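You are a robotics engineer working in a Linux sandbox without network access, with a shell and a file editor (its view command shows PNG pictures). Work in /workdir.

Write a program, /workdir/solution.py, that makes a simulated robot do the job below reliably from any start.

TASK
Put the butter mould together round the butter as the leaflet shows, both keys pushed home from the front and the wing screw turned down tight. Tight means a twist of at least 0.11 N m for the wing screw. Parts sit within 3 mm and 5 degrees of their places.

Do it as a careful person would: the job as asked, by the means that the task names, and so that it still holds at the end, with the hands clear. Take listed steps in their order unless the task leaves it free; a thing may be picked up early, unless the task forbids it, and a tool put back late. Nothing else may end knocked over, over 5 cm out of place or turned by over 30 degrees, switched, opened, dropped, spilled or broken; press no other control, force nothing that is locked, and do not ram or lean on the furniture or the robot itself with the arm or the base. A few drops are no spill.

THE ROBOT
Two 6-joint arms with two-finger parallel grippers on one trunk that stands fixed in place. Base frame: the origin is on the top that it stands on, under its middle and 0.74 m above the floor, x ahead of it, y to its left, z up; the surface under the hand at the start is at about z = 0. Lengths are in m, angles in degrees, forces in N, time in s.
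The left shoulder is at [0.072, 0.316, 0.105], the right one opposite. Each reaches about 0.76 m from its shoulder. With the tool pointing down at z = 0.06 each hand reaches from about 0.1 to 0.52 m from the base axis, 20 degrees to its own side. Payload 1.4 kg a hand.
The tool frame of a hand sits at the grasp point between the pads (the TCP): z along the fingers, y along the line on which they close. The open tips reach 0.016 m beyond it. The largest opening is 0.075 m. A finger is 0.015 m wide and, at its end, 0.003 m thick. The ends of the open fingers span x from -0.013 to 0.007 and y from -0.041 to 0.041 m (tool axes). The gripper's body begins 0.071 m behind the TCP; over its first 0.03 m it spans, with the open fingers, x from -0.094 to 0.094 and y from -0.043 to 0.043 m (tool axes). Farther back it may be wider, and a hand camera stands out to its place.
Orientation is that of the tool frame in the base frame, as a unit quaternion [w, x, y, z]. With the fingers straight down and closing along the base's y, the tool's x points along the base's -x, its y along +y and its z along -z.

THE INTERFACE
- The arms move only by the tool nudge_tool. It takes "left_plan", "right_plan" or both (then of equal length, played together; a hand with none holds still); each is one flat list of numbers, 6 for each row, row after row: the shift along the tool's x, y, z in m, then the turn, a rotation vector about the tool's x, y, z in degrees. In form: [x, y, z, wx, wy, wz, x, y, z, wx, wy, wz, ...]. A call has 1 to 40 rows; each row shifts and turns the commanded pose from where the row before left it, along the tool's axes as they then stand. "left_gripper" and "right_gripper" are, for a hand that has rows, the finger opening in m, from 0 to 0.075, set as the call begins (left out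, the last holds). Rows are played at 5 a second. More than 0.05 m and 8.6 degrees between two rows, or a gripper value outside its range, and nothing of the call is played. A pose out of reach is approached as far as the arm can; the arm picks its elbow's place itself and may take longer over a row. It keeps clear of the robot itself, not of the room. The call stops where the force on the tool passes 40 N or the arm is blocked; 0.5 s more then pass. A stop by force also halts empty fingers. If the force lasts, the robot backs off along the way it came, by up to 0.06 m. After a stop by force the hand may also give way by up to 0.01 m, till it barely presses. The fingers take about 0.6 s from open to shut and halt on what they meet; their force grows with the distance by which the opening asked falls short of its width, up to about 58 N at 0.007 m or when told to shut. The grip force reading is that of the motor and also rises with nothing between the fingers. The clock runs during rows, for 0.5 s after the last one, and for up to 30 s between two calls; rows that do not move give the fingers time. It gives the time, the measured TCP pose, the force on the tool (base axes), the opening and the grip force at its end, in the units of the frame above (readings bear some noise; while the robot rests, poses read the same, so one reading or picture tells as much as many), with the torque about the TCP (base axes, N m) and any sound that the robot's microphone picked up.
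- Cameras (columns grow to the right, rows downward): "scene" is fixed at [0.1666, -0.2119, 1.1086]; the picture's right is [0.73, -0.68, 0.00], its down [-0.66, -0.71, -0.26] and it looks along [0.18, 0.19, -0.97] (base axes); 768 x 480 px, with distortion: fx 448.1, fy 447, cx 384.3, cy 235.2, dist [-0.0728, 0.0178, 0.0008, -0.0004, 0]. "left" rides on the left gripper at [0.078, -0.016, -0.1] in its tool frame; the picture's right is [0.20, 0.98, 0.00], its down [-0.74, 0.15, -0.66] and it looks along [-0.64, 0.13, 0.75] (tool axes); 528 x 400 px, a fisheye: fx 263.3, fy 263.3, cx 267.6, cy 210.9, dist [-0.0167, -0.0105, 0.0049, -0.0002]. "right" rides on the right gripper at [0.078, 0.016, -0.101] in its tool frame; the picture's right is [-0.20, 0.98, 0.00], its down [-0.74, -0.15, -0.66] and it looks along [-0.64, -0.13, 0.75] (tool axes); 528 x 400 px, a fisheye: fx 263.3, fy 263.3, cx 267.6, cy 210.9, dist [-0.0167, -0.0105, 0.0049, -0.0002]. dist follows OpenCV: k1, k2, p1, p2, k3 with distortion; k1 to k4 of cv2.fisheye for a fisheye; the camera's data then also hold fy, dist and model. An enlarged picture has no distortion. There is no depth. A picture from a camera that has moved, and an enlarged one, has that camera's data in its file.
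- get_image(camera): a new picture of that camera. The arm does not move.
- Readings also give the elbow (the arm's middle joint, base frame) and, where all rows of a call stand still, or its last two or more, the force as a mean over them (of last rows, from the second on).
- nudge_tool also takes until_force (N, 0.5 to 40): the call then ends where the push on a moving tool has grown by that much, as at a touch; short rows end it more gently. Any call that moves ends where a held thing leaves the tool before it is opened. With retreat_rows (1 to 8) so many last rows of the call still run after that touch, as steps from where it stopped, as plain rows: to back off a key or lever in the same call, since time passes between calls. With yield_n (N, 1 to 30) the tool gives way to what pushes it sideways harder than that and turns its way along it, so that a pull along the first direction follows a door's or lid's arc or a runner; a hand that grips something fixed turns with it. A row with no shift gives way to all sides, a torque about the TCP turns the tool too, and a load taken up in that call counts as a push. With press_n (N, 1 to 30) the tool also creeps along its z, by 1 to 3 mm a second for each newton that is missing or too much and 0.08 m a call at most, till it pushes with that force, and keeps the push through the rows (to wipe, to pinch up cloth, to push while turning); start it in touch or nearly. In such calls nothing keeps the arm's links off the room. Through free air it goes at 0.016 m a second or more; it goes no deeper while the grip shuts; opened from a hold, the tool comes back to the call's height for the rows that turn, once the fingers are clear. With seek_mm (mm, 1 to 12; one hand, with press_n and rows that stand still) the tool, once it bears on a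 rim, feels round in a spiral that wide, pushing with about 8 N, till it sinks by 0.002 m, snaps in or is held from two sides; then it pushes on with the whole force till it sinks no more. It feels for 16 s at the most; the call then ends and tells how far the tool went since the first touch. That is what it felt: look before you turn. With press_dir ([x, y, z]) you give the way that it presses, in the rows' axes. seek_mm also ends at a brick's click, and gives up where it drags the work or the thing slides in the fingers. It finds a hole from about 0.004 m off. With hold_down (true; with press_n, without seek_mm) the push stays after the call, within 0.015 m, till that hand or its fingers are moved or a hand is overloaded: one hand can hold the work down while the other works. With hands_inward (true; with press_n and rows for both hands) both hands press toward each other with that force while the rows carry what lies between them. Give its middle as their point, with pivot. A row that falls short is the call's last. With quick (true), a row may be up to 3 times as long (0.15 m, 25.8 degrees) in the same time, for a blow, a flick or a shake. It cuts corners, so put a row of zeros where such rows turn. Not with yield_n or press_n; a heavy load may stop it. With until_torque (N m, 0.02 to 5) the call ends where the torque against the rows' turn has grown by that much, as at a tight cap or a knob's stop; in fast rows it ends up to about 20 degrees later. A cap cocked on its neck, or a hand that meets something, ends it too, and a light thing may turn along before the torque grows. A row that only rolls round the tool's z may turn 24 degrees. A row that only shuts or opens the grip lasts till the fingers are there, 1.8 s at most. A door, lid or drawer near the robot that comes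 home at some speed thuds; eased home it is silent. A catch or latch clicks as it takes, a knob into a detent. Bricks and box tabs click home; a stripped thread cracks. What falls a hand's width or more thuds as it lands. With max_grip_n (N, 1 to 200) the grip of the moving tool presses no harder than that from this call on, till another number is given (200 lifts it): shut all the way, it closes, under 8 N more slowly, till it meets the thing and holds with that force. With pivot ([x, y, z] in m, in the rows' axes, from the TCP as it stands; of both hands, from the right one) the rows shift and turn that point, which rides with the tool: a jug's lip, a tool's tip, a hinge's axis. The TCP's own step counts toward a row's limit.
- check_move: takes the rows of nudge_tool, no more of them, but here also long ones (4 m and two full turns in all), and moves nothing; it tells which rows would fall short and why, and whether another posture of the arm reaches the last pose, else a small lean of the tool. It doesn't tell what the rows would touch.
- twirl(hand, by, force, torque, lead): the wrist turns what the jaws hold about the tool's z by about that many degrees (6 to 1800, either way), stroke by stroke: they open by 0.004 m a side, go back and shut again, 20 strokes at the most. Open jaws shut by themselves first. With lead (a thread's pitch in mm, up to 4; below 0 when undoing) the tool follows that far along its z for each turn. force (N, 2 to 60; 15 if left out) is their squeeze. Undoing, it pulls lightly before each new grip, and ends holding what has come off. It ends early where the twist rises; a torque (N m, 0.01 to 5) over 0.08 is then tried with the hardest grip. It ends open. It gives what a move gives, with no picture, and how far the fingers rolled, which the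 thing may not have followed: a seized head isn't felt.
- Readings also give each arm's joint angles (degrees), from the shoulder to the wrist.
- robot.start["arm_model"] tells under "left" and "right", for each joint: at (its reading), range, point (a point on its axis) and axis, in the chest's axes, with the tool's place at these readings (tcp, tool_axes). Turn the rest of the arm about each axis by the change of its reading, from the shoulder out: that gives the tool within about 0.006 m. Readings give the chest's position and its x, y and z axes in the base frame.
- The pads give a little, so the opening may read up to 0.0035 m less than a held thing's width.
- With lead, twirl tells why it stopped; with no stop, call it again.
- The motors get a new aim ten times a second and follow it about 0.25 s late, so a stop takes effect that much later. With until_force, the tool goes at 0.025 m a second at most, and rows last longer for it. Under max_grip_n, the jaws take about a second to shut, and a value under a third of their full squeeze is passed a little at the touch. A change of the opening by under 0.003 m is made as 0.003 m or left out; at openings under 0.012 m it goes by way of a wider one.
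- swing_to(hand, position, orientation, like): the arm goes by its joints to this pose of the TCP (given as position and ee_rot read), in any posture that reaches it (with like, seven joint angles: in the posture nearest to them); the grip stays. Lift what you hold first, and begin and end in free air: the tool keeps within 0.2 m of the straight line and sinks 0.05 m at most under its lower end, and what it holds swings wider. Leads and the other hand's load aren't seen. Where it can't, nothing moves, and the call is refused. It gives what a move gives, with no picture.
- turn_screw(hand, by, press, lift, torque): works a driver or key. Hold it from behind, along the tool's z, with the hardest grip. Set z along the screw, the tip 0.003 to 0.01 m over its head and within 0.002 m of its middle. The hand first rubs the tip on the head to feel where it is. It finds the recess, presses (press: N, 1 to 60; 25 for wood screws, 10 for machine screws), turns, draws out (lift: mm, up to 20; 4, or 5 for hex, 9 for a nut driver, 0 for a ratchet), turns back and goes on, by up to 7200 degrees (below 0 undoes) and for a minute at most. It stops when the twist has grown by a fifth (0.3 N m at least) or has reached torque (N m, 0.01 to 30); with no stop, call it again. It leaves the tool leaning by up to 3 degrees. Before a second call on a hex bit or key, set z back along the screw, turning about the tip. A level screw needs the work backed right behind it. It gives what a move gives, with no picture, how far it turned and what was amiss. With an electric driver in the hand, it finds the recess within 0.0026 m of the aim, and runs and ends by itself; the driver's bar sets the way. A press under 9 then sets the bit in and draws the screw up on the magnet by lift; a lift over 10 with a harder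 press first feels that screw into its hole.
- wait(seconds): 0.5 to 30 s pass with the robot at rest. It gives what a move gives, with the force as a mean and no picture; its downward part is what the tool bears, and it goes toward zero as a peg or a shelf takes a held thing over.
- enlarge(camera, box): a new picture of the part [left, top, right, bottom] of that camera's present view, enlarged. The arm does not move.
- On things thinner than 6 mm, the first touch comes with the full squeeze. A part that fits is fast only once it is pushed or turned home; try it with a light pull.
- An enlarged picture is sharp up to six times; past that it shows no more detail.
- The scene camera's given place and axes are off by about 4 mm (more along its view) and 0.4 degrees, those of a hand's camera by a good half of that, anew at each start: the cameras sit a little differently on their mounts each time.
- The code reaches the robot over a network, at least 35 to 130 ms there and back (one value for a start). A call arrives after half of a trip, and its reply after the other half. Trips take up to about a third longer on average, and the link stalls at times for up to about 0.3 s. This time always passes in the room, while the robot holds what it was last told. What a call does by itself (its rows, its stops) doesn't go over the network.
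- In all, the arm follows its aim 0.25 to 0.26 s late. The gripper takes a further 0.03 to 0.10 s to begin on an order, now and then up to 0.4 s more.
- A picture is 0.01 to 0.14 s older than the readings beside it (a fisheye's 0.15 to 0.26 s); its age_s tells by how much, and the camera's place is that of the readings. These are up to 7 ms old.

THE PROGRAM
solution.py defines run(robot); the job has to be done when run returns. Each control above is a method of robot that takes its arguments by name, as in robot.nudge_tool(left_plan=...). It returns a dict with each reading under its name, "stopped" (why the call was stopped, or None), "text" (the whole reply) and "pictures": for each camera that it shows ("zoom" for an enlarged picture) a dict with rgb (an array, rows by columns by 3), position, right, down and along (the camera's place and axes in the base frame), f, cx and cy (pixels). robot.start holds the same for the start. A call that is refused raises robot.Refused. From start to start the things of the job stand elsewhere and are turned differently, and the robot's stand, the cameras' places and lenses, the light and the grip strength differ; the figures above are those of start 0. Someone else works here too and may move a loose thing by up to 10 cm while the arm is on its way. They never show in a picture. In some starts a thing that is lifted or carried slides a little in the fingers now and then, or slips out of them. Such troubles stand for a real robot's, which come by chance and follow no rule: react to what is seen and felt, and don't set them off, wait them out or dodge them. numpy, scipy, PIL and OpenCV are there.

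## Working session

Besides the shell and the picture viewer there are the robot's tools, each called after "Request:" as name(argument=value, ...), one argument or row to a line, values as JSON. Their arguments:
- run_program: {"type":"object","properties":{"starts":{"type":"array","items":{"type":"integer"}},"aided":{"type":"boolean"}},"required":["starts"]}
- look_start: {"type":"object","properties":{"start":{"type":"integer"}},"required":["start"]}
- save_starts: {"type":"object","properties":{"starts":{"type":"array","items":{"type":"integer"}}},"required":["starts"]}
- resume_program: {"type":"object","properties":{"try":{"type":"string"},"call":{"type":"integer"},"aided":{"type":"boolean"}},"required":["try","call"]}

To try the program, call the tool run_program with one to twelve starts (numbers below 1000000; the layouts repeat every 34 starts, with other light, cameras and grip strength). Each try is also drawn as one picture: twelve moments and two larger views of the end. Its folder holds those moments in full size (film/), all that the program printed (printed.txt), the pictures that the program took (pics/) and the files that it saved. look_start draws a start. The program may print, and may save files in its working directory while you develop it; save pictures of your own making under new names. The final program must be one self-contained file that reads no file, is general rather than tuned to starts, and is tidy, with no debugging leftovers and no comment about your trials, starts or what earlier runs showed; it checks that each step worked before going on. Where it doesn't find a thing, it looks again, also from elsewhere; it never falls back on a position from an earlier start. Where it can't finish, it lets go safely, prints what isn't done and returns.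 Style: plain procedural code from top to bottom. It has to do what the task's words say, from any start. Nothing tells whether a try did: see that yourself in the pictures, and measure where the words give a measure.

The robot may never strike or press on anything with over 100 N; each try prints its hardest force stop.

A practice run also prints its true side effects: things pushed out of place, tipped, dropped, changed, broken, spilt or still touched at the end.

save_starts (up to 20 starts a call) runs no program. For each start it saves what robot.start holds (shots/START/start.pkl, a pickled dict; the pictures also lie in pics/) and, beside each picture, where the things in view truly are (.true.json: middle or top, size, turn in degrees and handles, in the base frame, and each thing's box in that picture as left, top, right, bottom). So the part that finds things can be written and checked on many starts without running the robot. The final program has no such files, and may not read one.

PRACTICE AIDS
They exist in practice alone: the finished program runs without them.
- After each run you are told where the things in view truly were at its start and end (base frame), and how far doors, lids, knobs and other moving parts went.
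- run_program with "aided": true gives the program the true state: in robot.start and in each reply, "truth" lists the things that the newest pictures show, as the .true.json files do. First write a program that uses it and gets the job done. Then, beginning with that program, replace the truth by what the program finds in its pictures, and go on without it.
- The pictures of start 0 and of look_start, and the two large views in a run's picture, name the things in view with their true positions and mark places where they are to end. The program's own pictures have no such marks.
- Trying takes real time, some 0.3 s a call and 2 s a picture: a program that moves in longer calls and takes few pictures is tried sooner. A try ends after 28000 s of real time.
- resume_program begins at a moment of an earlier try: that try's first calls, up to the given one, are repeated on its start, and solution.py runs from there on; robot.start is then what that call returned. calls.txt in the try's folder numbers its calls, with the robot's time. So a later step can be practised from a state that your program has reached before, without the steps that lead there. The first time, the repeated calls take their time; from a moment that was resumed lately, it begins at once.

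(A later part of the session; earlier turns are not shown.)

```bash
cd /workdir && cat s/f_arm.py s/g_survey.py s/h_look.py
```

```text
# ---------------------------------------------------------------- moving an arm

ROBOT = {}
ARMS = {hand: dict(offset=np.zeros(6), usual=np.zeros(6), sag=np.zeros(6), pull=np.zeros(6), load=None, barred=[]) for hand in SIDE}
THINGS = []
FRICTION = np.array([0.25, 0.7, 0.6, 0.6, 0.45, 0.45]) * DEG
PARKED = np.array([25, -30, 10, 80, 0, 0]) * DEG
UP = np.array([0, 0, 1.0])


class Trouble(Exception):
    """A step did not go as meant; the caller looks again and tries anew."""


def own_side(hand, q):
    return q * (SIDE[hand], 1, 1, 1, SIDE[hand], SIDE[hand])


PARKED_WALLS = {hand: arm_walls(hand, own_side(hand, PARKED)) - (0, 0, 0, 0.01) for hand in SIDE}


def tool_as_read(reply, hand):
    w, x, y, z = reply[hand + '_ee_rot']
    T = shift(*reply[hand + '_position'])
    T[:3, :3] = Rotation.from_quat([x, y, z, w]).as_matrix()
    return T


def camera_as_read(picture):
    T = shift(*picture['position'])
    T[:3, :3] = Rotation.from_matrix(np.c_[picture['right'], picture['down'], picture['along']]).as_matrix()
    return T


def take_readings(reply):
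    for hand, arm in ARMS.items():
        arm.update(q=joints_for(hand, tool_as_read(reply, hand)) + arm['offset'], gap=reply[hand + '_finger_gap'])
    return reply


def begin(robot):
    ROBOT['robot'] = robot
    take_readings(robot.start)
    for hand, arm in ARMS.items():
        T = tool_as_read(robot.start, hand)
        mount = inv(T) @ camera_as_read(robot.start['pictures'][hand])
        arm.update(command=T, aim=arm['q'], given_mount=mount, mount=mount)


def tool(hand):
    return forward(hand, ARMS[hand]['q'])


def room(hand, q):
    """How far a posture is from a stretched arm, from postures that the robot refused, and from the ends of the joints' ranges as read."""
    spare = np.fmin(leeway(q - ARMS[hand]['offset']), (q[..., 2] + 60 * DEG) / 3)
    for barred in ARMS[hand]['barred']:
        spare = np.fmin(spare, np.abs(q - barred).max(-1) - 8 * DEG)
    return spare


def set_offset(hand, offset):
    """Sets by how much the joints truly differ from their readings."""
    arm = ARMS[hand]
    arm.update(q=arm['q'] + offset - arm['offset'], aim=arm['aim'] + offset - arm['offset'], offset=offset)


def command(hand, T):
    """Sets the commanded pose outright, since rows only change it and no reading tells it."""
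    x, y, z, w = Rotation.from_matrix(T[:3, :3]).as_quat()
    try:
        take_readings(ROBOT['robot'].swing_to(hand=hand, position=T[:3, 3].tolist(), orientation=[float(w), float(x), float(y), float(z)]))
    except ROBOT['robot'].Refused:
        pass
    ARMS[hand]['command'] = T


def regain(hand):
    """After a stop, aims the arm at where it is."""
    arm = ARMS[hand]
    read = np.clip(arm['q'] - arm['offset'], LOW + 0.3 * DEG, HIGH - 0.3 * DEG)
    command(hand, forward(hand, read))
    arm.update(aim=read + arm['offset'], sag=np.zeros(6), pull=np.zeros(6))


def play(hand, path, opening=None, **options):
    """Sends the arm through these postures, a row each, leading every joint by its friction."""
    arm, rows = ARMS[hand], []
    for q in path:
        arm['pull'] = np.clip(arm['pull'] + (q - arm['aim']) / (0.1 * DEG), -1, 1)
        T = forward(hand, np.clip(q - arm['offset'] + arm['sag'] + arm['pull'] * FRICTION, LOW + 0.3 * DEG, HIGH - 0.3 * DEG))
        step = step_of(inv(arm['command']) @ T)
        for left in range(int(max(norm(step[:3]) / 0.049, norm(step[3:]) / (8.5 * DEG))) + 1, 0, -1):
            step = step_of(inv(arm['command']) @ T) / left
            arm['command'] = arm['command'] @ shift(*step[:3]) @ screw_motion(np.r_[0, 0, 0, step[3:]])
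            rows.append(np.r_[step[:3], step[3:] / DEG])
        arm['aim'] = q
    if opening is not None:
        options[hand + '_gripper'] = float(opening)
    for first in range(0, len(rows), 40):
        reply = take_readings(ROBOT['robot'].nudge_tool(**{hand + '_plan': np.ravel(rows[first:first + 40]).tolist()}, **options))
        fault = reply['stopped'] or next((key for key in reply if 'out of reach' in key), None)
        if fault:
            arm['barred'] += [q for q in (arm['q'], arm['aim']) if not reply['stopped'] and np.abs(q - arm['q']).max() < 25 * DEG]
            regain(hand)
            raise Trouble(f'the {hand} arm stopped: {fault}')
    return reply


def paced(hand, postures, speed=0.2):
    """Rows along the joint path through these postures, at about this speed of the tool (m/s)."""
    dense = np.vstack([np.linspace(a, b, 20, endpoint=False) for a, b in zip(postures, postures[1:])] + [postures[-1]])
    T = forward(hand, dense)
    steps = inv(T[:-1]) @ T[1:]
    length = np.r_[0, np.cumsum(np.maximum(norm(steps[:, :3, 3]), 0.33 * Rotation.from_matrix(steps[:, :3, :3]).magnitude()) + 1e-9)]
    at = np.linspace(0, length[-1], int(length[-1] / (0.2 * speed)) + 2)[1:]
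    return list(np.array([np.interp(at, length, joint) for joint in dense.T]).T)


def leaning(hand, T, angles):
    """Each pose, with the tool's tip leaning away from the shoulder by each of these angles."""
    at = T[..., None, :3, 3]
    about = shift(*np.moveaxis(at, -1, 0)) @ turn('z', np.arctan2(at[..., 1] - ROOT[hand][1], at[..., 0] - ROOT[hand][0]))
    return about @ turn('y', -angles) @ inv(about) @ T[..., None, :, :]


def upright_enough(hand, T):
    """The postures for these poses, with the tool leaning outward, else inward, where the wrist cannot bend or the arm cannot reach."""
    q = joints_for(hand, leaning(hand, T, np.r_[np.arange(0, 50, 0.5), np.arange(0, -30, -0.5)] * DEG))
    fine = (q[..., 3] - ARMS[hand]['offset'][3] < HIGH[3] - 1.2 * DEG) & (q[..., 2] > -62 * DEG)
    if not fine.any(-1).all():
        raise Trouble(f'a pose is beyond the {hand} arm')
    return np.take_along_axis(q, fine.argmax(-1)[..., None, None], -2)[..., 0, :]


def slide(hand, goal, speed=0.04):
    """Takes the tool to a pose on the straight way."""
    T = forward(hand, ARMS[hand]['aim'])
    way = step_of(inv(T) @ goal)
    poses = np.array([T @ shift(*way[:3] * share) @ screw_motion(np.r_[0, 0, 0, way[3:] * share]) for share in np.linspace(0, 1, 7)])
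    play(hand, paced(hand, upright_enough(hand, poses), speed))


def move_by(hand, shifts, speed=0.06):
    slide(hand, shift(*shifts) @ forward(hand, ARMS[hand]['aim']), speed)


def easing(hand, q, away):
    """The last rows into a posture: every joint comes the same way each time, so it stops alike each time."""
    T = forward(hand, q)
    twists = joint_twists(hand, q)
    sideways = np.sign((twists[:3] - skew(T[:3, 3]) @ twists[3:]).T @ away + 1e-3)
    rates = np.nan_to_num(joints_for(hand, shift(*unit(away) * 0.004) @ T) - q) / DEG
    back = np.where(np.abs(rates) > 0.15, np.sign(rates), sideways) * (0.6, 1, 1, 1, 0.7, 0.7)
    return [q + back * share * DEG for share in (1, 1, 0.65, 0.35, 0.15, 0.05, 0)]


def arrive(hand, q, away, way=(), opening=None):
    """Goes along the way and eases into the posture."""
    last = easing(hand, q, np.array(away, float))
    play(hand, paced(hand, [ARMS[hand]['aim'], *way, last[0]]) + last[1:], opening)


def trim(hand, most=2 * DEG):
    """What the joints now fall short of their aim is made up from the next move on."""
    arm = ARMS[hand]
    arm['sag'] = np.clip(arm['sag'] + 0.6 * (arm['aim'] - arm['q']), -most, most)


def set_fingers(hand, opening, force=200):
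    play(hand, [ARMS[hand]['aim']], opening, max_grip_n=force)


def balls_of(hand, gap=None):
    arm = ARMS[hand]
    balls = gripper_balls(hand, arm['gap'] if gap is None else gap)
    return np.vstack([balls, load_balls(arm['load']['kind'], arm['held'])]) if arm['load'] else balls


def standing(*but):
    """The things that are in no hand, without these."""
    skipped = [id(thing) for thing in but] + [id(arm['load']) for arm in ARMS.values()]
    return [thing for thing in THINGS if id(thing) not in skipped]


def surroundings(hand):
    return np.concatenate([obstacles(standing()), PARKED_WALLS[OTHER[hand]]])


def route(hand, goal, gap=None):
    """Postures between the present one and the goal that keep the arm and its load clear."""
    start, balls, rng = ARMS[hand]['aim'], balls_of(hand, gap), np.random.default_rng(1)
    walls = np.concatenate([obstacles(standing()), arm_walls(OTHER[hand], ARMS[OTHER[hand]]['q'])])
    ends = np.array([start, goal])
    at_ends, places = clearance(hand, ends, balls, walls), forward(hand, ends)[:, :3, 3]
    lifts = np.array([0, -0.6, -1, 0.3, 0, 0]) * rng.uniform(0, 40 * DEG, (240, 2, 1))
    scatter = rng.normal(size=(240, 2, 6)) * np.linspace(0, 25 * DEG, 240)[:, None, None] * (0.6, 0.8, 0.8, 1, 1, 1)
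    vias = np.clip(ends + lifts + scatter, LOW + 6 * DEG, HIGH - 4 * DEG)
    ways = [ends] + sorted((np.vstack([start, via, goal]) for via in vias), key=lambda way: np.abs(np.diff(way, axis=0)).max(1).sum())
    for margin in (0.03, 0.012):
        for way in ways:
            q = np.array(paced(hand, way, 0.07))
            frames = links(hand, q)
            need = np.minimum(margin, (at_ends - 2 * MM + 6 * margin * norm(frames[6][:, None, :3, 3] - places)).min(1))
            if norm(frames[4][:, :2, 3] - ROOT[hand][:2]).min() > 0.07 and all(np.all(clearance(hand, q[k::3], balls, walls) > need[k::3]) for k in range(min(3, len(q)))):
                return list(way[1:-1])
    raise Trouble(f'no clear way for the {hand} arm')


def travel(hand, q, away=None, opening=None):
    """Takes the arm to a posture by a clear way; with away, it eases in from that side."""
    set_offset(hand, ARMS[hand]['usual'])
    command(hand, ARMS[hand]['command'])
    way = route(hand, q, None if opening is None else max(opening, ARMS[hand]['gap']))
    ARMS[hand]['sag'] = np.zeros(6)
    if away is None:
        play(hand, paced(hand, [ARMS[hand]['aim'], *way, q]), opening)
    else:
        arrive(hand, q, away, way, opening)


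def park(hand):
    if np.abs(ARMS[hand]['aim'] - own_side(hand, PARKED)).max() > 10 * DEG:
        travel(hand, own_side(hand, PARKED))


# ---------------------------------------------------------------- surveying the table, and learning how far the readings are off

SURVEY = np.array([(20, -20, 5, 80, -20, 95), (-25, -20, -5, 84, 0, 0), (-5, 5, -10, 75, 30, -90), (20, -10, -5, 82, 5, -105)]) * DEG
OFFSET_SPREAD = np.array([2, 1, 1, 1.5, 3.5, 3.5]) * DEG
LYING_SCREW = turn('x', 105 * DEG)
ATTITUDES = {'screw': (UPRIGHT, LYING_SCREW)}


def picture(hand):
    arm = ARMS[hand]
    view = dict(ROBOT['robot'].get_image(camera=hand)['pictures'][hand])
    arm['q'] = joints_for(hand, camera_as_read(view) @ inv(arm['given_mount'])) + arm['offset']
    if arm['load']:
        arm['load'].update(pose=tool(hand) @ arm['held'], squeezed=min(1, arm['gap'] / 0.05) if arm['load']['kind'] == 'butter' else 1)
    return dict(view, hand=hand, read=arm['q'] - arm['offset'], mount=arm['mount'], pose=tool(hand) @ arm['mount'], gripper=gripper_prisms(arm['gap']))


def enlarged(view, points):
    """A sharper picture of the part of this one that holds these points."""
    uv = np.clip(pixels(view, points), 30, np.array(view['rgb'].shape[1::-1]) - 30)
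    box = np.r_[uv.min(0) - 25, uv.max(0) + 25].astype(int).tolist()
    zoom = ROBOT['robot'].enlarge(camera=view['hand'], box=box)['pictures']['zoom']
    return dict(zoom, whole=view, **{key: view[key] for key in ('hand', 'read', 'mount', 'pose', 'gripper')})


def measure_mount(hand):
    """Finds from the open fingers, seen against the table, how the camera sits on the hand."""
    arm, view = ARMS[hand], picture(hand)
    fingers = [dict(kind='finger', pose=tool(hand) @ np.diag((1, side, 1, 1)) @ shift(y=arm['gap'] / 2)) for side in (-1, 1)]
    views = [view] + [enlarged(view, apply(finger['pose'], FINGER['points'])) for finger in fingers]
    for each in views:
        del each['gripper']
    fit(views[:1], fingers, [], [together(views, freedom(tool(hand), (3, 3, 3), (0, 0, 0)))], (9, 5, 3), (2, 1))
    fit(views, fingers, [], [together(views, freedom(tool(hand), (2, 2, 2), (0.2, 0.2, 0.2)))], tolerances=(2, 1, 0.6))
    if min(finger['match'] for finger in fingers) > 0.6:
        arm['mount'] = inv(tool(hand)) @ view['pose']


def wobble(view, size=1.0):
    """How far a hand's camera may be from where the corrected readings put it."""
    return freedom(view['pose'] @ shift(z=-0.05), [1.5 * size] * 3, [0.5 * size] * 3)


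def survey_pictures():
    views = []
    for hand in SIDE:
        park(OTHER[hand])
        for q in own_side(hand, SURVEY):
            travel(hand, q, opening=0.075)
            views.append(picture(hand))
    return views


def set_offsets(views, offsets):
    for hand, arm in ARMS.items():
        arm['usual'] = offsets[hand]
        set_offset(hand, offsets[hand])
    for view in views:
        view.update(mount=ARMS[view['hand']]['mount'], pose=forward(view['hand'], view['read'] + offsets[view['hand']]) @ ARMS[view['hand']]['mount'])


def rough_offsets(views):
    """The joints' offsets that make the sightings of the larger things agree from picture to picture."""
    kinds, sightings = ('base', 'full rack', 'bar', 'butter', 'pattern', 'press'), []
    for view in views:
        scene = []
        for k, kind in enumerate(kinds):
            thing = find(kind, [view], scene, count=3, lean=3.0)
            if thing and thing['match'] > 0.72 and thing['colour'] > 0.45:
                scene.append(thing)
                sightings.append((view, k, apply(inv(view['pose']), middle_of(thing)), middle_of(thing)))
    heights = [SHAPES[kind]['high'][2] / 2 for kind in kinds]
    places = [np.median([at[:2] for _, j, _, at in sightings if j == k] or [(0.3, 0)], 0) for k in range(len(kinds))]

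    def misses(x):
        offsets, out = dict(zip(SIDE, x[:12].reshape(2, 6) * OFFSET_SPREAD)), [0.7 * x[:12], 0.1 * x[12:]]
        for view, k, seen, _ in sightings:
            eye = forward(view['hand'], view['read'] + offsets[view['hand']]) @ view['mount']
            expected = apply(inv(eye), np.r_[places[k] + 0.01 * x[12 + 2 * k:14 + 2 * k], heights[k]])
            out += [(unit(expected) - unit(seen)) / (0.8 * DEG), [np.log(norm(expected) / norm(seen)) / 0.04]]
        return np.concatenate(out)

    x = least_squares(misses, np.zeros(12 + 2 * len(kinds)), loss='soft_l1', max_nfev=25).x
    return dict(zip(SIDE, x[:12].reshape(2, 6) * OFFSET_SPREAD))


def adjust(views, scene):
    """Fits the joints' offsets and the things' places to all the pictures at once."""
    joints = [[(view, joint_twists(hand, view['read'] + ARMS[hand]['offset']) * OFFSET_SPREAD / 2.5) for view in views if view['hand'] == hand] for hand in SIDE]
    doubts = joints + [[(view, wobble(view))] for view in views] + [[(thing, sliding(thing, 10, 4))] for thing in scene]
    x = fit(views, [thing for thing in scene if thing['kind'] != 'leaflet'], scene, doubts, tolerances=(5, 3, 1.5, 0.8))
    fitted = [view['pose'] for view in views]
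    set_offsets(views, {hand: ARMS[hand]['offset'] + change * OFFSET_SPREAD / 2.5 for hand, change in zip(SIDE, x)})
    for view, pose in zip(views, fitted):
        view['pose'] = pose


def lettering(views, base):
    """How much darker the base's top is where FRONT should stand than at the opposite edge."""
    x, y = grid(np.linspace(-44, 44, 45), np.linspace(-65, -57, 5))
    points, middle, contrast = np.c_[x, y, np.full(len(x), 31.9)] * MM, np.abs(x) < 21, []
    for side in (1, -1):
        at = apply(base['pose'], points * (side, side, 1))
        seen = [lookup(tone(view)[..., 1], pixels(view, at)) for view in views if in_sight(view, at + (0, 0, MM), standing()).mean() > 0.95]
        contrast.append(np.mean([light[~middle].mean() - light[middle].mean() for light in seen]) if seen else 0.04)
    return contrast[0] - contrast[1]


def of_kind(kind):
    return [thing for thing in THINGS if thing['kind'] == kind]


def take_in(thing, views):
    """Notes a thing that the pictures show, and what goes with it."""
    if not any(other is thing for other in THINGS):
        THINGS.append(thing)
    if thing['kind'] == 'base' and lettering(views, thing) < 0:
        thing['pose'] = thing['pose'] @ turn('z', np.pi)
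    if thing['kind'] == 'butter':
        THINGS.append(spot('slab', views, THINGS, near=np.r_[thing['pose'][:2, 3], 0.08]) or dict(kind='slab', pose=level(thing['pose'])))
    if thing['kind'] == 'full rack':
        thing['kind'] = 'rack'
        THINGS.extend(dict(kind=kind, pose=thing['pose'] @ shift(0, y * MM, 5 * MM), on=thing) for kind, y, _ in RACK_SLOTS)
        screw = dict(kind='screw', pose=thing['pose'] @ shift(0, 0.0807, 0.005), on=thing)
        fit(clearest(views, screw, THINGS, 3), [screw], THINGS + [screw], [[(screw, sliding(screw, 1.5, 4))]], (5, 3), (2, 1.2))
        if screw['match'] > 0.55:
            THINGS.append(screw)


def survey():
    """Looks over the table with both hands and notes the things on it."""
    THINGS.clear()
    for hand in SIDE:
        move_by(hand, max(0.01, 0.23 - tool(hand)[2, 3]) * UP, 0.15)
    for hand in SIDE:
        park(hand)
        measure_mount(hand)
    views = survey_pictures()
    set_offsets(views, rough_offsets(views))
    THINGS.append(chart_table(views))
    for kind in ('base', 'full rack', 'bar', 'butter', 'pattern', 'press'):
        THINGS.extend(filter(None, [spot(kind, views, THINGS)]))
    adjust(views, THINGS)
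    THINGS[0] = chart_table(views)
    for thing in THINGS[1:]:
        take_in(thing, views)
    for kind in ('key', 'key') if of_kind('screw') else ('screw', 'key', 'key'):
        THINGS.extend(filter(None, [spot(kind, views, THINGS, ATTITUDES.get(kind, (UPRIGHT,)))]))


# ---------------------------------------------------------------- looking from close by

JOINT_PLAY = np.array([0.7, 0.6, 0.6, 0.7, 1.0, 1.0]) * DEG


def group_of(thing):
    """The carrier that a thing stands on, or the thing itself, and all that stands on it."""
    root = thing.get('on', thing)
    return [root] + [other for other in THINGS if other.get('on') is root]


def own_freedom(thing, shifts, turns):
    """The thing's play about its middle; butter and keys always lie flat."""
    lift = 0 if thing['kind'] in ('butter', 'key') else 1
    middle = thing['pose'] @ shift(*SHAPES[thing['kind']]['body'].mean(0))
    return [(thing, freedom(middle, np.multiply(shifts, (1, 1, lift)), np.multiply(turns, (lift, lift, 1))))]


def in_fingers(hand, size):
    """The ways in which the load can slide and swivel between the pads; a round boss can also spin."""
    load = ARMS[hand]['load']
    spin = freedom(load['pose'], (0, 0, 0), (0, 0, 3 * size * (load['kind'] == 'press')))
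    return [(load, np.c_[freedom(tool(hand), (3 * size, 0, 3 * size), (0, 3 * size, 0)), spin])]


def find_load(hand, view):
    """Follows the load in the fingers, and searches for it if it has slid."""
    load = ARMS[hand]['load']
    load['pose'], usual = tool(hand) @ ARMS[hand]['seat'], load['match']
    start, found = load['pose'], []
    for size, drop in ((0.5, 0), (1.5, 0), (1.5, 0.008), (1.5, 0.016)):
        load['pose'] = shift(z=-drop) @ start
        fit([view], [load], THINGS, [in_fingers(hand, size)], (9, 5, 3) if size > 1 else (), (2, 1.2, 0.8))
        found.append((load['match'] + 0.04 * (size < 1) - 2 * drop, load['pose']))
        if size < 1 and load['match'] > usual - 0.04:
            break
    load['pose'] = max(found, key=lambda pair: pair[0])[1]


def find_on_carrier(thing, view):
    """Searches round a thing's place on its carrier; it has left that place only if it fits clearly better elsewhere."""
    start, found = thing['pose'], []
    tries = dict(butter=[UPRIGHT], key=[UPRIGHT], screw=turn('z', np.arange(-90, 90, 15) * DEG)).get(thing['kind'], shift(z=np.array((0, 0.008, 0.016))))
    for size, change in [(0.15, UPRIGHT)] + [(1, change) for change in tries]:
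        thing['pose'] = start @ change
        doubt = own_freedom(thing, size * np.array((4, 4, 3)), size * np.array((4, 5, 4)))
        fit([view], [thing], THINGS, [doubt], (9, 5, 3) if size == 1 else (), (2, 1.2, 0.8))
        found.append((thing['match'] + 0.12 * (size < 1), thing['pose'] if size == 1 else start))
        if size < 1 and thing['match'] > 0.7:
            break
    thing['pose'] = max(found, key=lambda pair: pair[0])[1]


def look(hand, subject=None, rough=False, loose=0.0, astray=False, repeats=2):
    """Fits a picture: the arm's true posture, where the subject stands, and how the load sits in the fingers.

    With rough, the subject may be a good way off; loose tells how much play it has on its carrier, astray that it may have left
    its place there. A poor fit is repeated with a wider search."""
    arm, views = ARMS[hand], [picture(hand)]
    load = [arm['load']] if arm['load'] else []
    group = group_of(subject) if subject else []
    others = [(member, inv(group[0]['pose']) @ member['pose']) for member in group[1:] if member is not subject]
    offset = arm['offset']

    def doubts(size):
        joints = together(views + load, joint_twists(hand, arm['q']) * JOINT_PLAY)
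        own = [own_freedom(subject, loose * np.array((1, 1, 0.6)), [0.8 * loose] * 3)] if loose and size == 1 else []
        return [joints] + ([together(group, sliding(group[0], 3 * size, 1.5 * size))] if group else []) + own

    close_up = (load or [subject])[0]
    if rough and group and not load:
        offset = offset + JOINT_PLAY * fit(views, group, THINGS, doubts(2.5), (13, 9, 5, 3), (2.5, 1.5))[0]
    corners = apply(close_up['pose'], SHAPES[close_up['kind']]['corners'])
    views.append(enlarged(views[0], np.vstack([corners, corners - 0.012 * UP])))
    in_hand, askew = [], freedom(tool(hand), (0, 0.3, 0), (0.3, 0, 0.3))
    if astray:
        find_on_carrier(subject, views[1])
    if load:
        find_load(hand, views[1])
        if rough and group:
            offset = offset + JOINT_PLAY * fit(views[:1], group, THINGS, doubts(2.5), (13, 9, 5, 3), (2.5, 1.5))[0]
        load[0]['leash'], in_hand = 1.0, [in_fingers(hand, 0.2), [(load[0], askew)]]
    rattle = [own_freedom(member, (0.5, 0.5, 0), (0.3, 0, 0.3)) for member, _ in others]
    x = fit(views, group + load, THINGS, doubts(1) + rattle + in_hand, tolerances=(4, 2, 1, 0.6))
    set_offset(hand, offset + JOINT_PLAY * x[0])
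    for member, place in others:
        member['pose'] = group[0]['pose'] @ place
    if load:
        del load[0]['leash']
        from_tool = views[0]['mount'] @ inv(views[0]['pose'])
        arm.update(held=from_tool @ load[0]['pose'], seat=from_tool @ screw_motion(-askew @ x[-1]) @ load[0]['pose'])
        load[0]['pose'] = tool(hand) @ arm['held']
    if group and repeats and group[0]['weakest'] < 0.55:
        return look(hand, subject, True, loose, astray, repeats - 1)
    return views


def shows(thing, least=0.45):
    return thing['match'] > least and thing['edges'] > 12


def has_moved(root):
    """Whether the last picture speaks against the place of a thing on the table; one whose place a search has confirmed is trusted more."""
    return root['match'] < 0.45 or root['weakest'] < (0.2 if root.get('confirmed') else 0.38)


def check_sight(thing, least=0.45):
    """Notes a thing, or its carrier, as lost if the last picture did not show it."""
    root = thing.get('on', thing)
    if has_moved(root) or not shows(thing, least):
        (root if has_moved(root) else thing)['lost'] = True
        raise Trouble(f"the {thing['kind']} is not where it was")


def check_load(hand):
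    part = ARMS[hand]['load']
    part['doubts'] = 0 if shows(part, 0.4) else part['doubts'] + 1
    if part['doubts']:
        raise Trouble(f"the {part['kind']} is not in the fingers as it was taken")


def viewpoint(target, views):
    """A hand and a clear posture whose camera looks down at the target, from another side than these views."""
    rng, options = np.random.default_rng(len(views)), []
    for hand, arm in ARMS.items():
        q = rng.uniform(np.array([-100, -45, -45, 30, -45, -105]) * DEG, np.array([100, 50, 40, 83, 45, 105]) * DEG, (20000, 6))
        eye = forward(hand, q) @ arm['mount']
        seen, at = apply(inv(eye), target[None])[:, 0], eye[:, :3, 3]
        cost = 3 * norm(unit(seen) - (0, -0.35, 0.94)) + 4 * np.abs(norm(seen) - 0.33) + 1.5 * (1 - unit(at - target)[:, 2]) + 0.15 * np.abs(q - arm['aim']).max(1)
        cost += sum(np.exp(-norm(at - view['pose'][:3, 3]) / 0.08) for view in views) + 2 * bool(arm['load'])
        best = np.argsort(cost)[:150]
        best = best[(clearance(hand, q[best], balls_of(hand), surroundings(hand), 0.15) > 0.03) & (room(hand, q[best]) > DEG)]
        options += [(cost[k], hand, q[k]) for k in best[:1]]
    if not options:
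        raise Trouble('there is no clear place to look from')
    return min(options, key=lambda option: option[0])[1:]


def go_to_see(target, views=()):
    hand, q = viewpoint(target, views)
    park(OTHER[hand])
    travel(hand, q, UP)
    return hand


def inspect(part):
    """Looks at a part on its carrier from a good viewpoint."""
    look(go_to_see(middle_of(part)), part, True, 1.0, True)


def misplacement(kind, pose, goal):
    """How far each corner of a thing is from where it should be, in the goal's axes."""
    low, high = SHAPES[kind]['low'], SHAPES[kind]['high']
    corners = np.transpose(grid(*zip(low, high)))
    return apply(inv(goal) @ pose, corners) - corners
```

```bash
cd /workdir && cat s/i_plan.py s/k_recover.py s/y_run.py
```

```text
# ---------------------------------------------------------------- choosing hands, grips and spots on the table

def joint_room(hand, stations):
    """The least room that the joints have at the stations (first axis) of each way of the tool."""
    return room(hand, joints_for(hand, np.array(stations))).min(0)


def merits(hand, stations, balls, walls, least=2.5 * DEG):
    """How good each way of the tool is at its stations; below zero where it cannot be used."""
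    spare = joint_room(hand, stations)
    merit, usable = np.full(spare.shape, -1.0), spare > least
    if usable.any():
        q = joints_for(hand, np.array(stations)[:, usable])
        clear = clearance(hand, q, balls, np.concatenate([walls, PARKED_WALLS[OTHER[hand]]])).min(0)
        merit[usable] = np.where(clear > 2.5 * MM, 1 + np.minimum(clear / (8 * MM), 1) + np.minimum(spare[usable] / (8 * DEG), 1), -1)
    return merit


def taking_stations(T):
    return [T, shift(z=0.02) @ T]


def placing_stations(mould, task, grips):
    return [mould @ (shift(*way) @ task['places'][:, None] @ grips) for way in (max(task['let_go'][1], 0) * UP, task['near'])]


def releasing_balls(hand, kind):
    return np.vstack([gripper_balls(hand, PARTS[kind]['width'] + extra) for extra in (0, 0.007)])


def taking_merits(hand, part, pose, scene=None):
    kind = part['kind']
    walls = obstacles((scene or standing(part)) + [dict(kind=kind, pose=pose)])
    return merits(hand, taking_stations(pose @ PARTS[kind]['grips']), gripper_balls(hand, PARTS[kind]['opening']), walls)


def takeable(part, pose, scene=None):
    """The merit of the best grip on the part at this pose; below zero where no hand can take it."""
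    return max(taking_merits(hand, part, pose, scene).max() for hand in SIDE)


def placing_merits(hand, part, base, task, grips):
    """For each way round that the part may lie in its place, and each grip, how well the hand can put it there."""
    return merits(hand, placing_stations(base['pose'], task, grips), releasing_balls(hand, part['kind']), obstacles(standing(part)), 1.5 * DEG)


def onward_merits(part, base, task):
    """For each hand and grip, how well it can put the part in its place."""
    kind = PARTS[part['kind']]
    return np.where(kind['final'], [placing_merits(hand, part, base, task, kind['grips']).max(0) for hand in SIDE], -1)


def chart_of(things):
    return distance(obstacles(things)[len(FIXTURES):], CELLS + 3 * MM * UP)


def free_chart(things):
    """How far each spot of the table is from these things, the robot and the table's edge."""
    return np.minimum(distance(obstacles(things), CELLS + 3 * MM * UP), TABLE['inland'] - 0.02)


def free_spots(part, keep_out):
    """Poses where the part can be set down for a while, and how welcome each is; butter stays on its slab or the pattern block if it can."""
    x, y, yaw = grid(np.arange(0.16, 0.55, 0.025), np.arange(-0.45, 0.5, 0.025), np.arange(0, 360, 30) * DEG)
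    half = (SHAPES[part['kind']]['high'] - SHAPES[part['kind']]['low'])[:2] / 2
    points = apply(flat(x, y, yaw), np.c_[np.transpose(grid(np.linspace(-1, 1, 7), (-1, 0, 1))) * half, np.zeros(21)])
    free = on_map(free_chart(standing(part) + keep_out), points).min(1)
    poses, welcome = (flat(x, y, yaw) @ resting(part['kind'], LYING_SCREW if part['kind'] == 'screw' else UPRIGHT))[free > 0.03], 6 * free[free > 0.03]
    if part['kind'] == 'butter':
        along, yaw = grid((-0.03, 0, 0.03), np.arange(0, 180, 15) * DEG)
        clean = [slab['pose'] @ flat(along, 0, yaw) @ shift(z=0.005) for slab in of_kind('slab')]
        clean += [block['pose'] @ flat(0, 0, yaw[:12]) @ shift(z=0.012) for block in of_kind('pattern') if 'on' in block]
        poses = np.concatenate([shift(z=-0.005) @ poses] + clean)
        welcome = np.r_[welcome - 5, np.zeros(len(poses) - len(welcome))]
    return poses, welcome


def choose_grip(part, onward):
    """The hand and the grip with which the part can go straight to its place, or None."""
    kind = PARTS[part['kind']]
    take = np.array([taking_merits(hand, part, part['pose']) for hand in SIDE])
    worth = np.where(np.minimum(take, onward) > 0, take / 2 + onward - kind['awkward'], -9)
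    hand, grip = np.unravel_index(worth.argmax(), worth.shape)
    return (list(SIDE)[hand], kind['grips'][grip]) if worth.max() > -9 else None


def spot_for_load(hand):
    """A free spot where the hand can set its load down with the grip it has, and how far above it the fingers have to stay."""
    part = ARMS[hand]['load']
    poses, welcome = free_spots(part, [])
    for rise in (0, 0.006, 0.012, 0.024):
        stations = taking_stations(shift(z=rise) @ poses @ inv(ARMS[hand]['held']))
        merit = merits(hand, stations, releasing_balls(hand, part['kind']), obstacles(standing()))
        if merit.max(initial=-1) > 0:
            return poses[np.where(merit > 0, merit + welcome - norm(poses[:, :2, 3] - tool(hand)[:2, 3]), -99).argmax()], rise
    raise Trouble(f"there is no free spot for the {part['kind']}")


def choose_relay(part, onward, keep_out=()):
    """A hand, a grip and a free spot from which the part gets to its place in one more move, else in two."""
    kind = PARTS[part['kind']]
    poses, welcome = free_spots(part, list(keep_out))
    take = np.array([taking_merits(hand, part, part['pose']) for hand in SIDE])
    spare = np.minimum(np.stack([joint_room(hand, taking_stations(poses[:, None] @ kind['grips'])) for hand in SIDE], 1) / (8 * DEG), 1.3)
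    first, last = np.where(take > 0, spare, -1).max((1, 2)), np.where(onward > 0, spare, -1).max((1, 2))
    between = np.minimum(spare, np.minimum(spare, (last + np.minimum(welcome, 0))[:, None, None]).max(0, initial=-1)).max((1, 2))
    worth = np.minimum(first, np.maximum(last, 0.2 * between)) + welcome - 0.5 * norm(poses[:, :2, 3] - part['pose'][:2, 3])
    moved = np.abs(poses - part['pose']).max((1, 2)) > 0.02
    options = []
    for k in [k for k in np.argsort(-worth) if first[k] > 0.4 and moved[k] and max(last[k], between[k]) > 0.4][:30]:
        there = np.array([taking_merits(hand, part, poses[k]) for hand in SIDE])
        both = np.where(np.minimum(take, there) > 0, np.minimum(take, there) - kind['awkward'], -9)
        hand, grip = np.unravel_index(both.argmax(), both.shape)
        if both.max() > -9:
            options.append((worth[k] + both.max() + 2 * np.where(onward > 0, there, 0).max(), list(SIDE)[hand], kind['grips'][grip], poses[k]))
    if not options:
        raise Trouble(f"no hand can take the {part['kind']} to a free spot")
    return max(options, key=lambda option: option[0])[1:]


def choose_push(part):
    """For a part that no hand can take: a hand, the pose of its shut fingers behind the part, and the shift that frees it; or None."""
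    own, free, options = WALLS[part['kind']] @ inv(part['pose']), free_chart(standing(part)), []
    points = apply(part['pose'], SHAPES[part['kind']]['points'][::7])
    for heading in np.arange(0, 360, 30) * DEG:
        way = turn('z', yaw_of(part['pose']) + heading)[:3, 0]
        line = middle_of(part) * (1, 1, 0) + 0.005 * UP - np.arange(0, 0.2, 0.002)[:, None] * way
        behind = line[np.argmax(distance(own, line) > 0.017)]
        for length in (0.03, 0.06, 0.1, 0.15):
            if on_map(free, points + np.linspace(0.02, length, 6)[:, None, None] * way).min() < min(0.01, on_map(free, points).min()):
                break
            after = min(takeable(part, shift(*share * length * way) @ part['pose']) for share in (0.7, 1))
            for hand in SIDE if after > 0 else ():
                tips = shift(*behind) @ turn('z', yaw_of(part['pose']) + heading + np.arange(4) * np.pi / 2) @ turn('x', np.pi)
                T, balls = (leaning(hand, tips, np.arange(0, 45, 8) * DEG) @ shift(z=-0.016)).reshape(-1, 4, 4), gripper_balls(hand, 0)
                merit = np.minimum(merits(hand, taking_stations(T), balls, obstacles(standing())),
                                   merits(hand, [shift(*share * (length + 0.012) * way) @ T for share in (0.5, 1)], balls, obstacles(standing(part))))
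                worth = merit + after + T[:, 2, 2] * -3 + np.cos(4 * heading) - 8 * length
                options += [(worth[k], hand, T[k], (length + 0.012) * way) for k in np.flatnonzero(merit > 0)]
    return max(options, key=lambda option: option[0])[1:] if options else None


# ---------------------------------------------------------------- choosing where the base stands, and its way there

POST_GRIPS = np.array([flat(x, 0, quarter * np.pi / 2) @ shift(z=0.098) @ turn('x', np.pi) for x in (-0.1, 0.1) for quarter in range(4)])
FOOTPRINT = np.transpose(grid(np.linspace(-0.123, 0.123, 11), np.linspace(-0.069, 0.069, 7), [0.0]))


def done(task):
    return any(thing.get('task') == task['name'] for thing in THINGS)


def unplaced(kind):
    return [part for part in of_kind(kind) if 'task' not in part]


def mould_at(pose, task):
    """The mould as it stands when this step begins."""
    earlier = STEPS[:[other is task for other in STEPS].index(True)]
    return [dict(kind='base', pose=pose)] + [dict(kind=other['kind'], pose=pose @ other['places'][0]) for other in earlier]


def fitting_grips(hand, task):
    """Which grips keep the gripper clear of the mould at this step."""
    walls = obstacles(mould_at(UPRIGHT, task))[len(FIXTURES):]
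    balls, T = releasing_balls(hand, task['kind']), np.array(placing_stations(UPRIGHT, task, PARTS[task['kind']]['grips']))[:, 0]
    return PARTS[task['kind']]['final'] & ((distance(walls, apply(T, balls[:, :3])) - balls[:, 3]).min((0, 2)) > 3 * MM)


def turning_poses(hand, mould, angles):
    """Poses of the upright tool over the screw, turned by these angles from the middle of the wrist's range."""
    x, y = mould[..., 0, 3], mould[..., 1, 3]
    return flat(x, y, np.arctan2(ROOT[hand][1] - y, ROOT[hand][0] - x) + angles) @ shift(z=0.154) @ turn('x', np.pi)


def turning_room(hand, mould):
    return joint_room(hand, [turning_poses(hand, mould, angle * DEG) for angle in range(-90, 91, 45)])


def tightness(spare):
    return np.where(spare > 2.8 * DEG, (np.maximum(8 - spare / DEG, 0) / 4)**2, np.inf)


def site_costs(poses):
    """How awkward the work would be with the base at each of these poses; infinite where a step could not be done."""
    cost = tightness(np.maximum(*(turning_room(hand, poses) for hand in SIDE)))
    for task in [task for task in STEPS[-2::-1] + STEPS[-1:] if not done(task)]:
        kind, alive = task['kind'], np.flatnonzero(cost < 30)
        best = np.full(len(poses), np.inf)
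        for hand in SIDE:
            fitting = fitting_grips(hand, task)
            direct = np.mean([taking_merits(hand, part, part['pose'])[fitting] > 0 for part in unplaced(kind)] or [fitting[fitting]], 0)
            for chunk in np.array_split(alive, len(alive) // 300 + 1):
                q = joints_for(hand, np.array(placing_stations(poses[chunk, None, None], task, PARTS[kind]['grips'][fitting])))
                spare = room(hand, q).min(0)
                if kind in ('pattern', 'butter'):
                    wrist = apply(inv(poses[chunk, None, None]) @ links(hand, np.nan_to_num(q[0]))[3], ARM_BALLS[3][:, :3])
                    spare[(distance(WALLS['base'], wrist) - ARM_BALLS[3][:, 3]).min(-1) < 5 * MM] = -1
                each = tightness(spare).min(1) + PARTS[kind]['awkward'][fitting] + 0.6 * (1 - direct)
                best[chunk] = np.minimum(best[chunk], each.min(1, initial=np.inf))
        cost += best
    return cost


def workable(pose, task):
    """Whether a whole arm keeps clear at this step, with the base at this pose."""
    stations = placing_stations(pose, task, PARTS[task['kind']]['grips'][PARTS[task['kind']]['final']])
    return any(merits(hand, stations, releasing_balls(hand, task['kind']), obstacles(mould_at(pose, task)), 2.8 * DEG).max() > 0 for hand in SIDE)


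def loose_parts():
    return [thing for thing in standing() if thing['kind'] in PARTS and thing['kind'] != 'butter' and 'on' not in thing]


def plan_base(base):
    """The way of the base to a good site, as a list of (pose, number of the hand and grip that moves it there)."""
    at = base['pose'][:2, 3]
    steps = [np.arange(np.ceil((low - v) / 0.02), (high - v) / 0.02) for v, low, high in zip(at, (0.17, -0.36), (0.58, 0.44))] + [np.arange(36)]
    i, j, k = grid(*steps)
    poses = flat(at[0] + 0.02 * i, at[1] + 0.02 * j, yaw_of(base['pose']) + 10 * DEG * k)
    start, loose = np.argmin(np.abs(i) + np.abs(j) + k), loose_parts()
    covered = apply(poses, FOOTPRINT)
    fixed = on_map(free_chart(standing(*group_of(base), *loose)), covered).min(1)
    free = np.array([on_map(chart_of([part]), covered).min(1) for part in loose]).reshape(-1, len(poses))
    open_poses = np.flatnonzero(fixed >= min(0.012, fixed[start]))
    usable = np.zeros((16, len(poses)), bool)
    usable[:, open_poses] = np.concatenate([joint_room(hand, [poses[open_poses] @ POST_GRIPS[:, None]]) > 5 * DEG for hand in SIDE])
    toll = 0.05 + 0.4 * np.clip(1 - fixed / 0.03, 0, 1) + 0.4 * np.clip(1 - free / 0.025, 0, 1).sum(0)
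    number = np.arange(len(poses)).reshape([len(axis) for axis in steps])
    edges = []
    for move in np.transpose(grid(*[(-1, 0, 1)] * 3)):
        to = np.roll(number, -move, (0, 1, 2)).ravel()
        grip, pose = np.nonzero(usable & usable[:, to] & (np.abs(i[to] - i) + np.abs(j[to] - j) < 3))
        edges.append((grip * len(poses) + pose, grip * len(poses) + to[pose], toll[to[pose]] * norm(move)))
    grip, pose = np.nonzero(usable)
    for ends in ((grip * len(poses) + pose, 16 * len(poses) + pose), (16 * len(poses) + pose, grip * len(poses) + pose)):
        edges.append(ends + (np.full(len(pose), 0.5),))
    a, b, weight = np.concatenate(edges, 1)
    graph = coo_matrix((weight, (a.astype(int), b.astype(int))), (17 * len(poses),) * 2).tocsr()
    far, before = dijkstra(graph, indices=16 * len(poses) + start, return_predecessors=True)
    total = far[-len(poses):] + 3 * np.clip(1 - fixed / 0.05, 0, 1) + 2 * np.clip(1 - free / 0.06, 0, 1).sum(0)
    total[np.isfinite(total)] += site_costs(poses[np.isfinite(total)])
    sites = (k for k in np.argsort(total)[:200] if np.isfinite(total[k]) and all(done(task) or workable(poses[k], task) for task in STEPS))
    site = next(sites, None)
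    if site is None:
        raise Trouble('there is no site where the base can be worked on')
    node, way = 16 * len(poses) + site, []
    while before[node] >= 0:
        if node < 16 * len(poses):
            way.insert(0, (poses[node % len(poses)], node // len(poses)))
        node = before[node]
    return way


def in_the_way(base, way):
    """A loose part that the base would touch on this way, or put out of the hands' reach."""
    poses = np.array([pose for pose, _ in way])
    for part in loose_parts():
        task = next(task for task in STEPS[::-1] if task['kind'] == part['kind'])
        moulds = [thing for x, y in disc(0.012, corners=4) for thing in mould_at(shift(x, y) @ poses[-1], task)]
        shut_in = takeable(part, part['pose'], standing(part, *group_of(base)) + moulds) < 0
        touched = on_map(chart_of([part]), apply(poses, FOOTPRINT)).min() < 0.012
        if (shut_in or touched) and (takeable(part, part['pose']) > 0 or choose_push(part)):
            return part


# ---------------------------------------------------------------- looking again, and recovering from trouble

WANTED = {'base': 1, 'rack': 1, 'pattern': 1, 'butter': 1, 'press': 1, 'bar': 1, 'key': 2, 'screw': 1}


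def search(kind, scene, around=None, attitudes=(UPRIGHT,)):
    """Looks for a thing round a spot and then all over the table, till two pictures agree; gives the thing or None, and the pictures."""
    targets = [] if around is None else [(np.r_[around, 0], np.r_[around, 0.2])] * 4
    views, sightings = [], []
    targets += [(np.array([x, y, 0]), None) for y in (0.45, 0.15, -0.15, -0.45) for x in (0.2, 0.48)]
    while targets and len(views) < 18:
        target, near = targets.pop(0)
        views.append(picture(go_to_see(target, views)))
        thing = spot(kind, views[-1:], scene, attitudes, near)
        if thing:
            same = [other for other in sightings if norm(middle_of(other) - middle_of(thing)) < 0.03]
            if same:
                return max(same + [thing], key=lambda thing: thing['match']), views
            sightings.append(thing)
            targets.insert(0, (middle_of(thing), np.r_[middle_of(thing)[:2], 0.06]))
    return None, views


def found_at_home(part):
    """Whether a lost part stands on the carrier that it was last on, was lifted from or was being put on."""
    last_seen, carrier = part['pose'], part.get('on')
    homes = ([(carrier, inv(carrier['pose']) @ last_seen)] if carrier else []) + part.get('homes', [])
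    for carrier, place in [home for home in homes if norm((home[0]['pose'] @ home[1] - last_seen)[:2, 3]) < 0.12][:3]:
        part.update(on=carrier, pose=carrier['pose'] @ place)
        inspect(part)
        if shows(part, 0.55):
            return True
    part['pose'] = last_seen
    return False


def refind(thing):
    """Finds a thing that has been moved or dropped, with all that stands on it."""
    if found_at_home(thing):
        return
    thing.pop('on', None)
    group, kind = group_of(thing), thing['kind']
    members = [inv(thing['pose']) @ member['pose'] for member in group]
    if len(group) > 1:
        kind = 'group'
        SHAPES[kind] = shape('wood', [pr for member, T in zip(group, members) for pr in placed(SHAPES[member['kind']]['prisms'], T)])
    scene = [other for other in THINGS if not any(other is member for member in group)]
    found, _ = search(kind, scene, thing['pose'][:2, 3], ATTITUDES.get(kind, (UPRIGHT,)))
    if not found:
        raise Trouble(f"the {thing['kind']} cannot be found")
    if thing['kind'] == 'base' and found['pose'][:3, 0] @ thing['pose'][:3, 0] < 0:
        found['pose'] = found['pose'] @ turn('z', np.pi)
    thing.update(sited=False, confirmed=norm(middle_of(thing) - apply(found['pose'] @ inv(thing['pose']), middle_of(thing))) < 0.015)
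    for member, T in zip(group, members):
        member['pose'] = found['pose'] @ T


def find_missing():
    """Searches for each thing that the survey did not show."""
    for kind, count in WANTED.items():
        while len(of_kind(kind)) < count:
            thing, views = search('full rack' if kind == 'rack' else kind, THINGS, None, ATTITUDES.get(kind, (UPRIGHT,)))
            if not thing:
                raise Trouble(f'the {kind} cannot be found')
            take_in(thing, views)


def recover():
    """Gets the hands clear and finds what is lost."""
    for hand, arm in ARMS.items():
        part = arm['load']
        if part:
            set_fingers(hand, 0, PARTS[part['kind']]['force'])
            if arm['gap'] < PARTS[part['kind']]['width'] - 0.007:
                part.update(lost=True, pose=shift(*tool(hand)[:2, 3]), squeezed=1)
                arm['load'] = None
        if tool(hand)[2, 3] < 0.19:
            if not arm['load']:
                set_fingers(hand, min(0.075, arm['gap'] + 0.012))
            draw_back(hand)
            move_by(hand, (0.2 - tool(hand)[2, 3]) * UP)
        if arm['load'] and part['doubts'] > 1:
            set_down(hand, *spot_for_load(hand))
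            part['lost'] = True
    for thing in THINGS:
        if thing.get('lost'):
            refind(thing)
            del thing['lost']


def persist(action, *arguments):
    """Does a thing; after a trouble, recovers and tries again."""
    for attempt in range(6):
        try:
            if attempt:
                recover()
            return action(*arguments)
        except (Trouble, ROBOT['robot'].Refused) as trouble:
            last = trouble
    raise Trouble(str(last))


# ---------------------------------------------------------------- the job

def do_step(base, task):
    if not base.get('sited') and not done(STEPS[7]):
        arrange_base(base)
        base['sited'] = True
    fit_part(base, task)


def finish():
    base = of_kind('base')[0]
    for task in STEPS:
        if not done(task):
            persist(do_step, base, task)
        for arm in ARMS.values():
            arm['barred'].clear()
    persist(tighten, base)


def withdraw():
    """Sets down what the hands hold and takes them clear of everything."""
    for thing in THINGS:
        thing.pop('lost', None)
    for action in (recover, empty_hands, lambda: park('left'), lambda: park('right')):
        try:
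            persist(action)
        except Trouble as trouble:
            print('While withdrawing:', trouble)


def run(robot):
    begin(robot)
    try:
        persist(survey)
        persist(find_missing)
        finish()
    except Trouble as trouble:
        left = [task['name'] for task in STEPS if not done(task)] + ['tightening the wing screw']
        print(f"Stopped because {trouble}. Not done: {', '.join(left)}.")
    withdraw()
```

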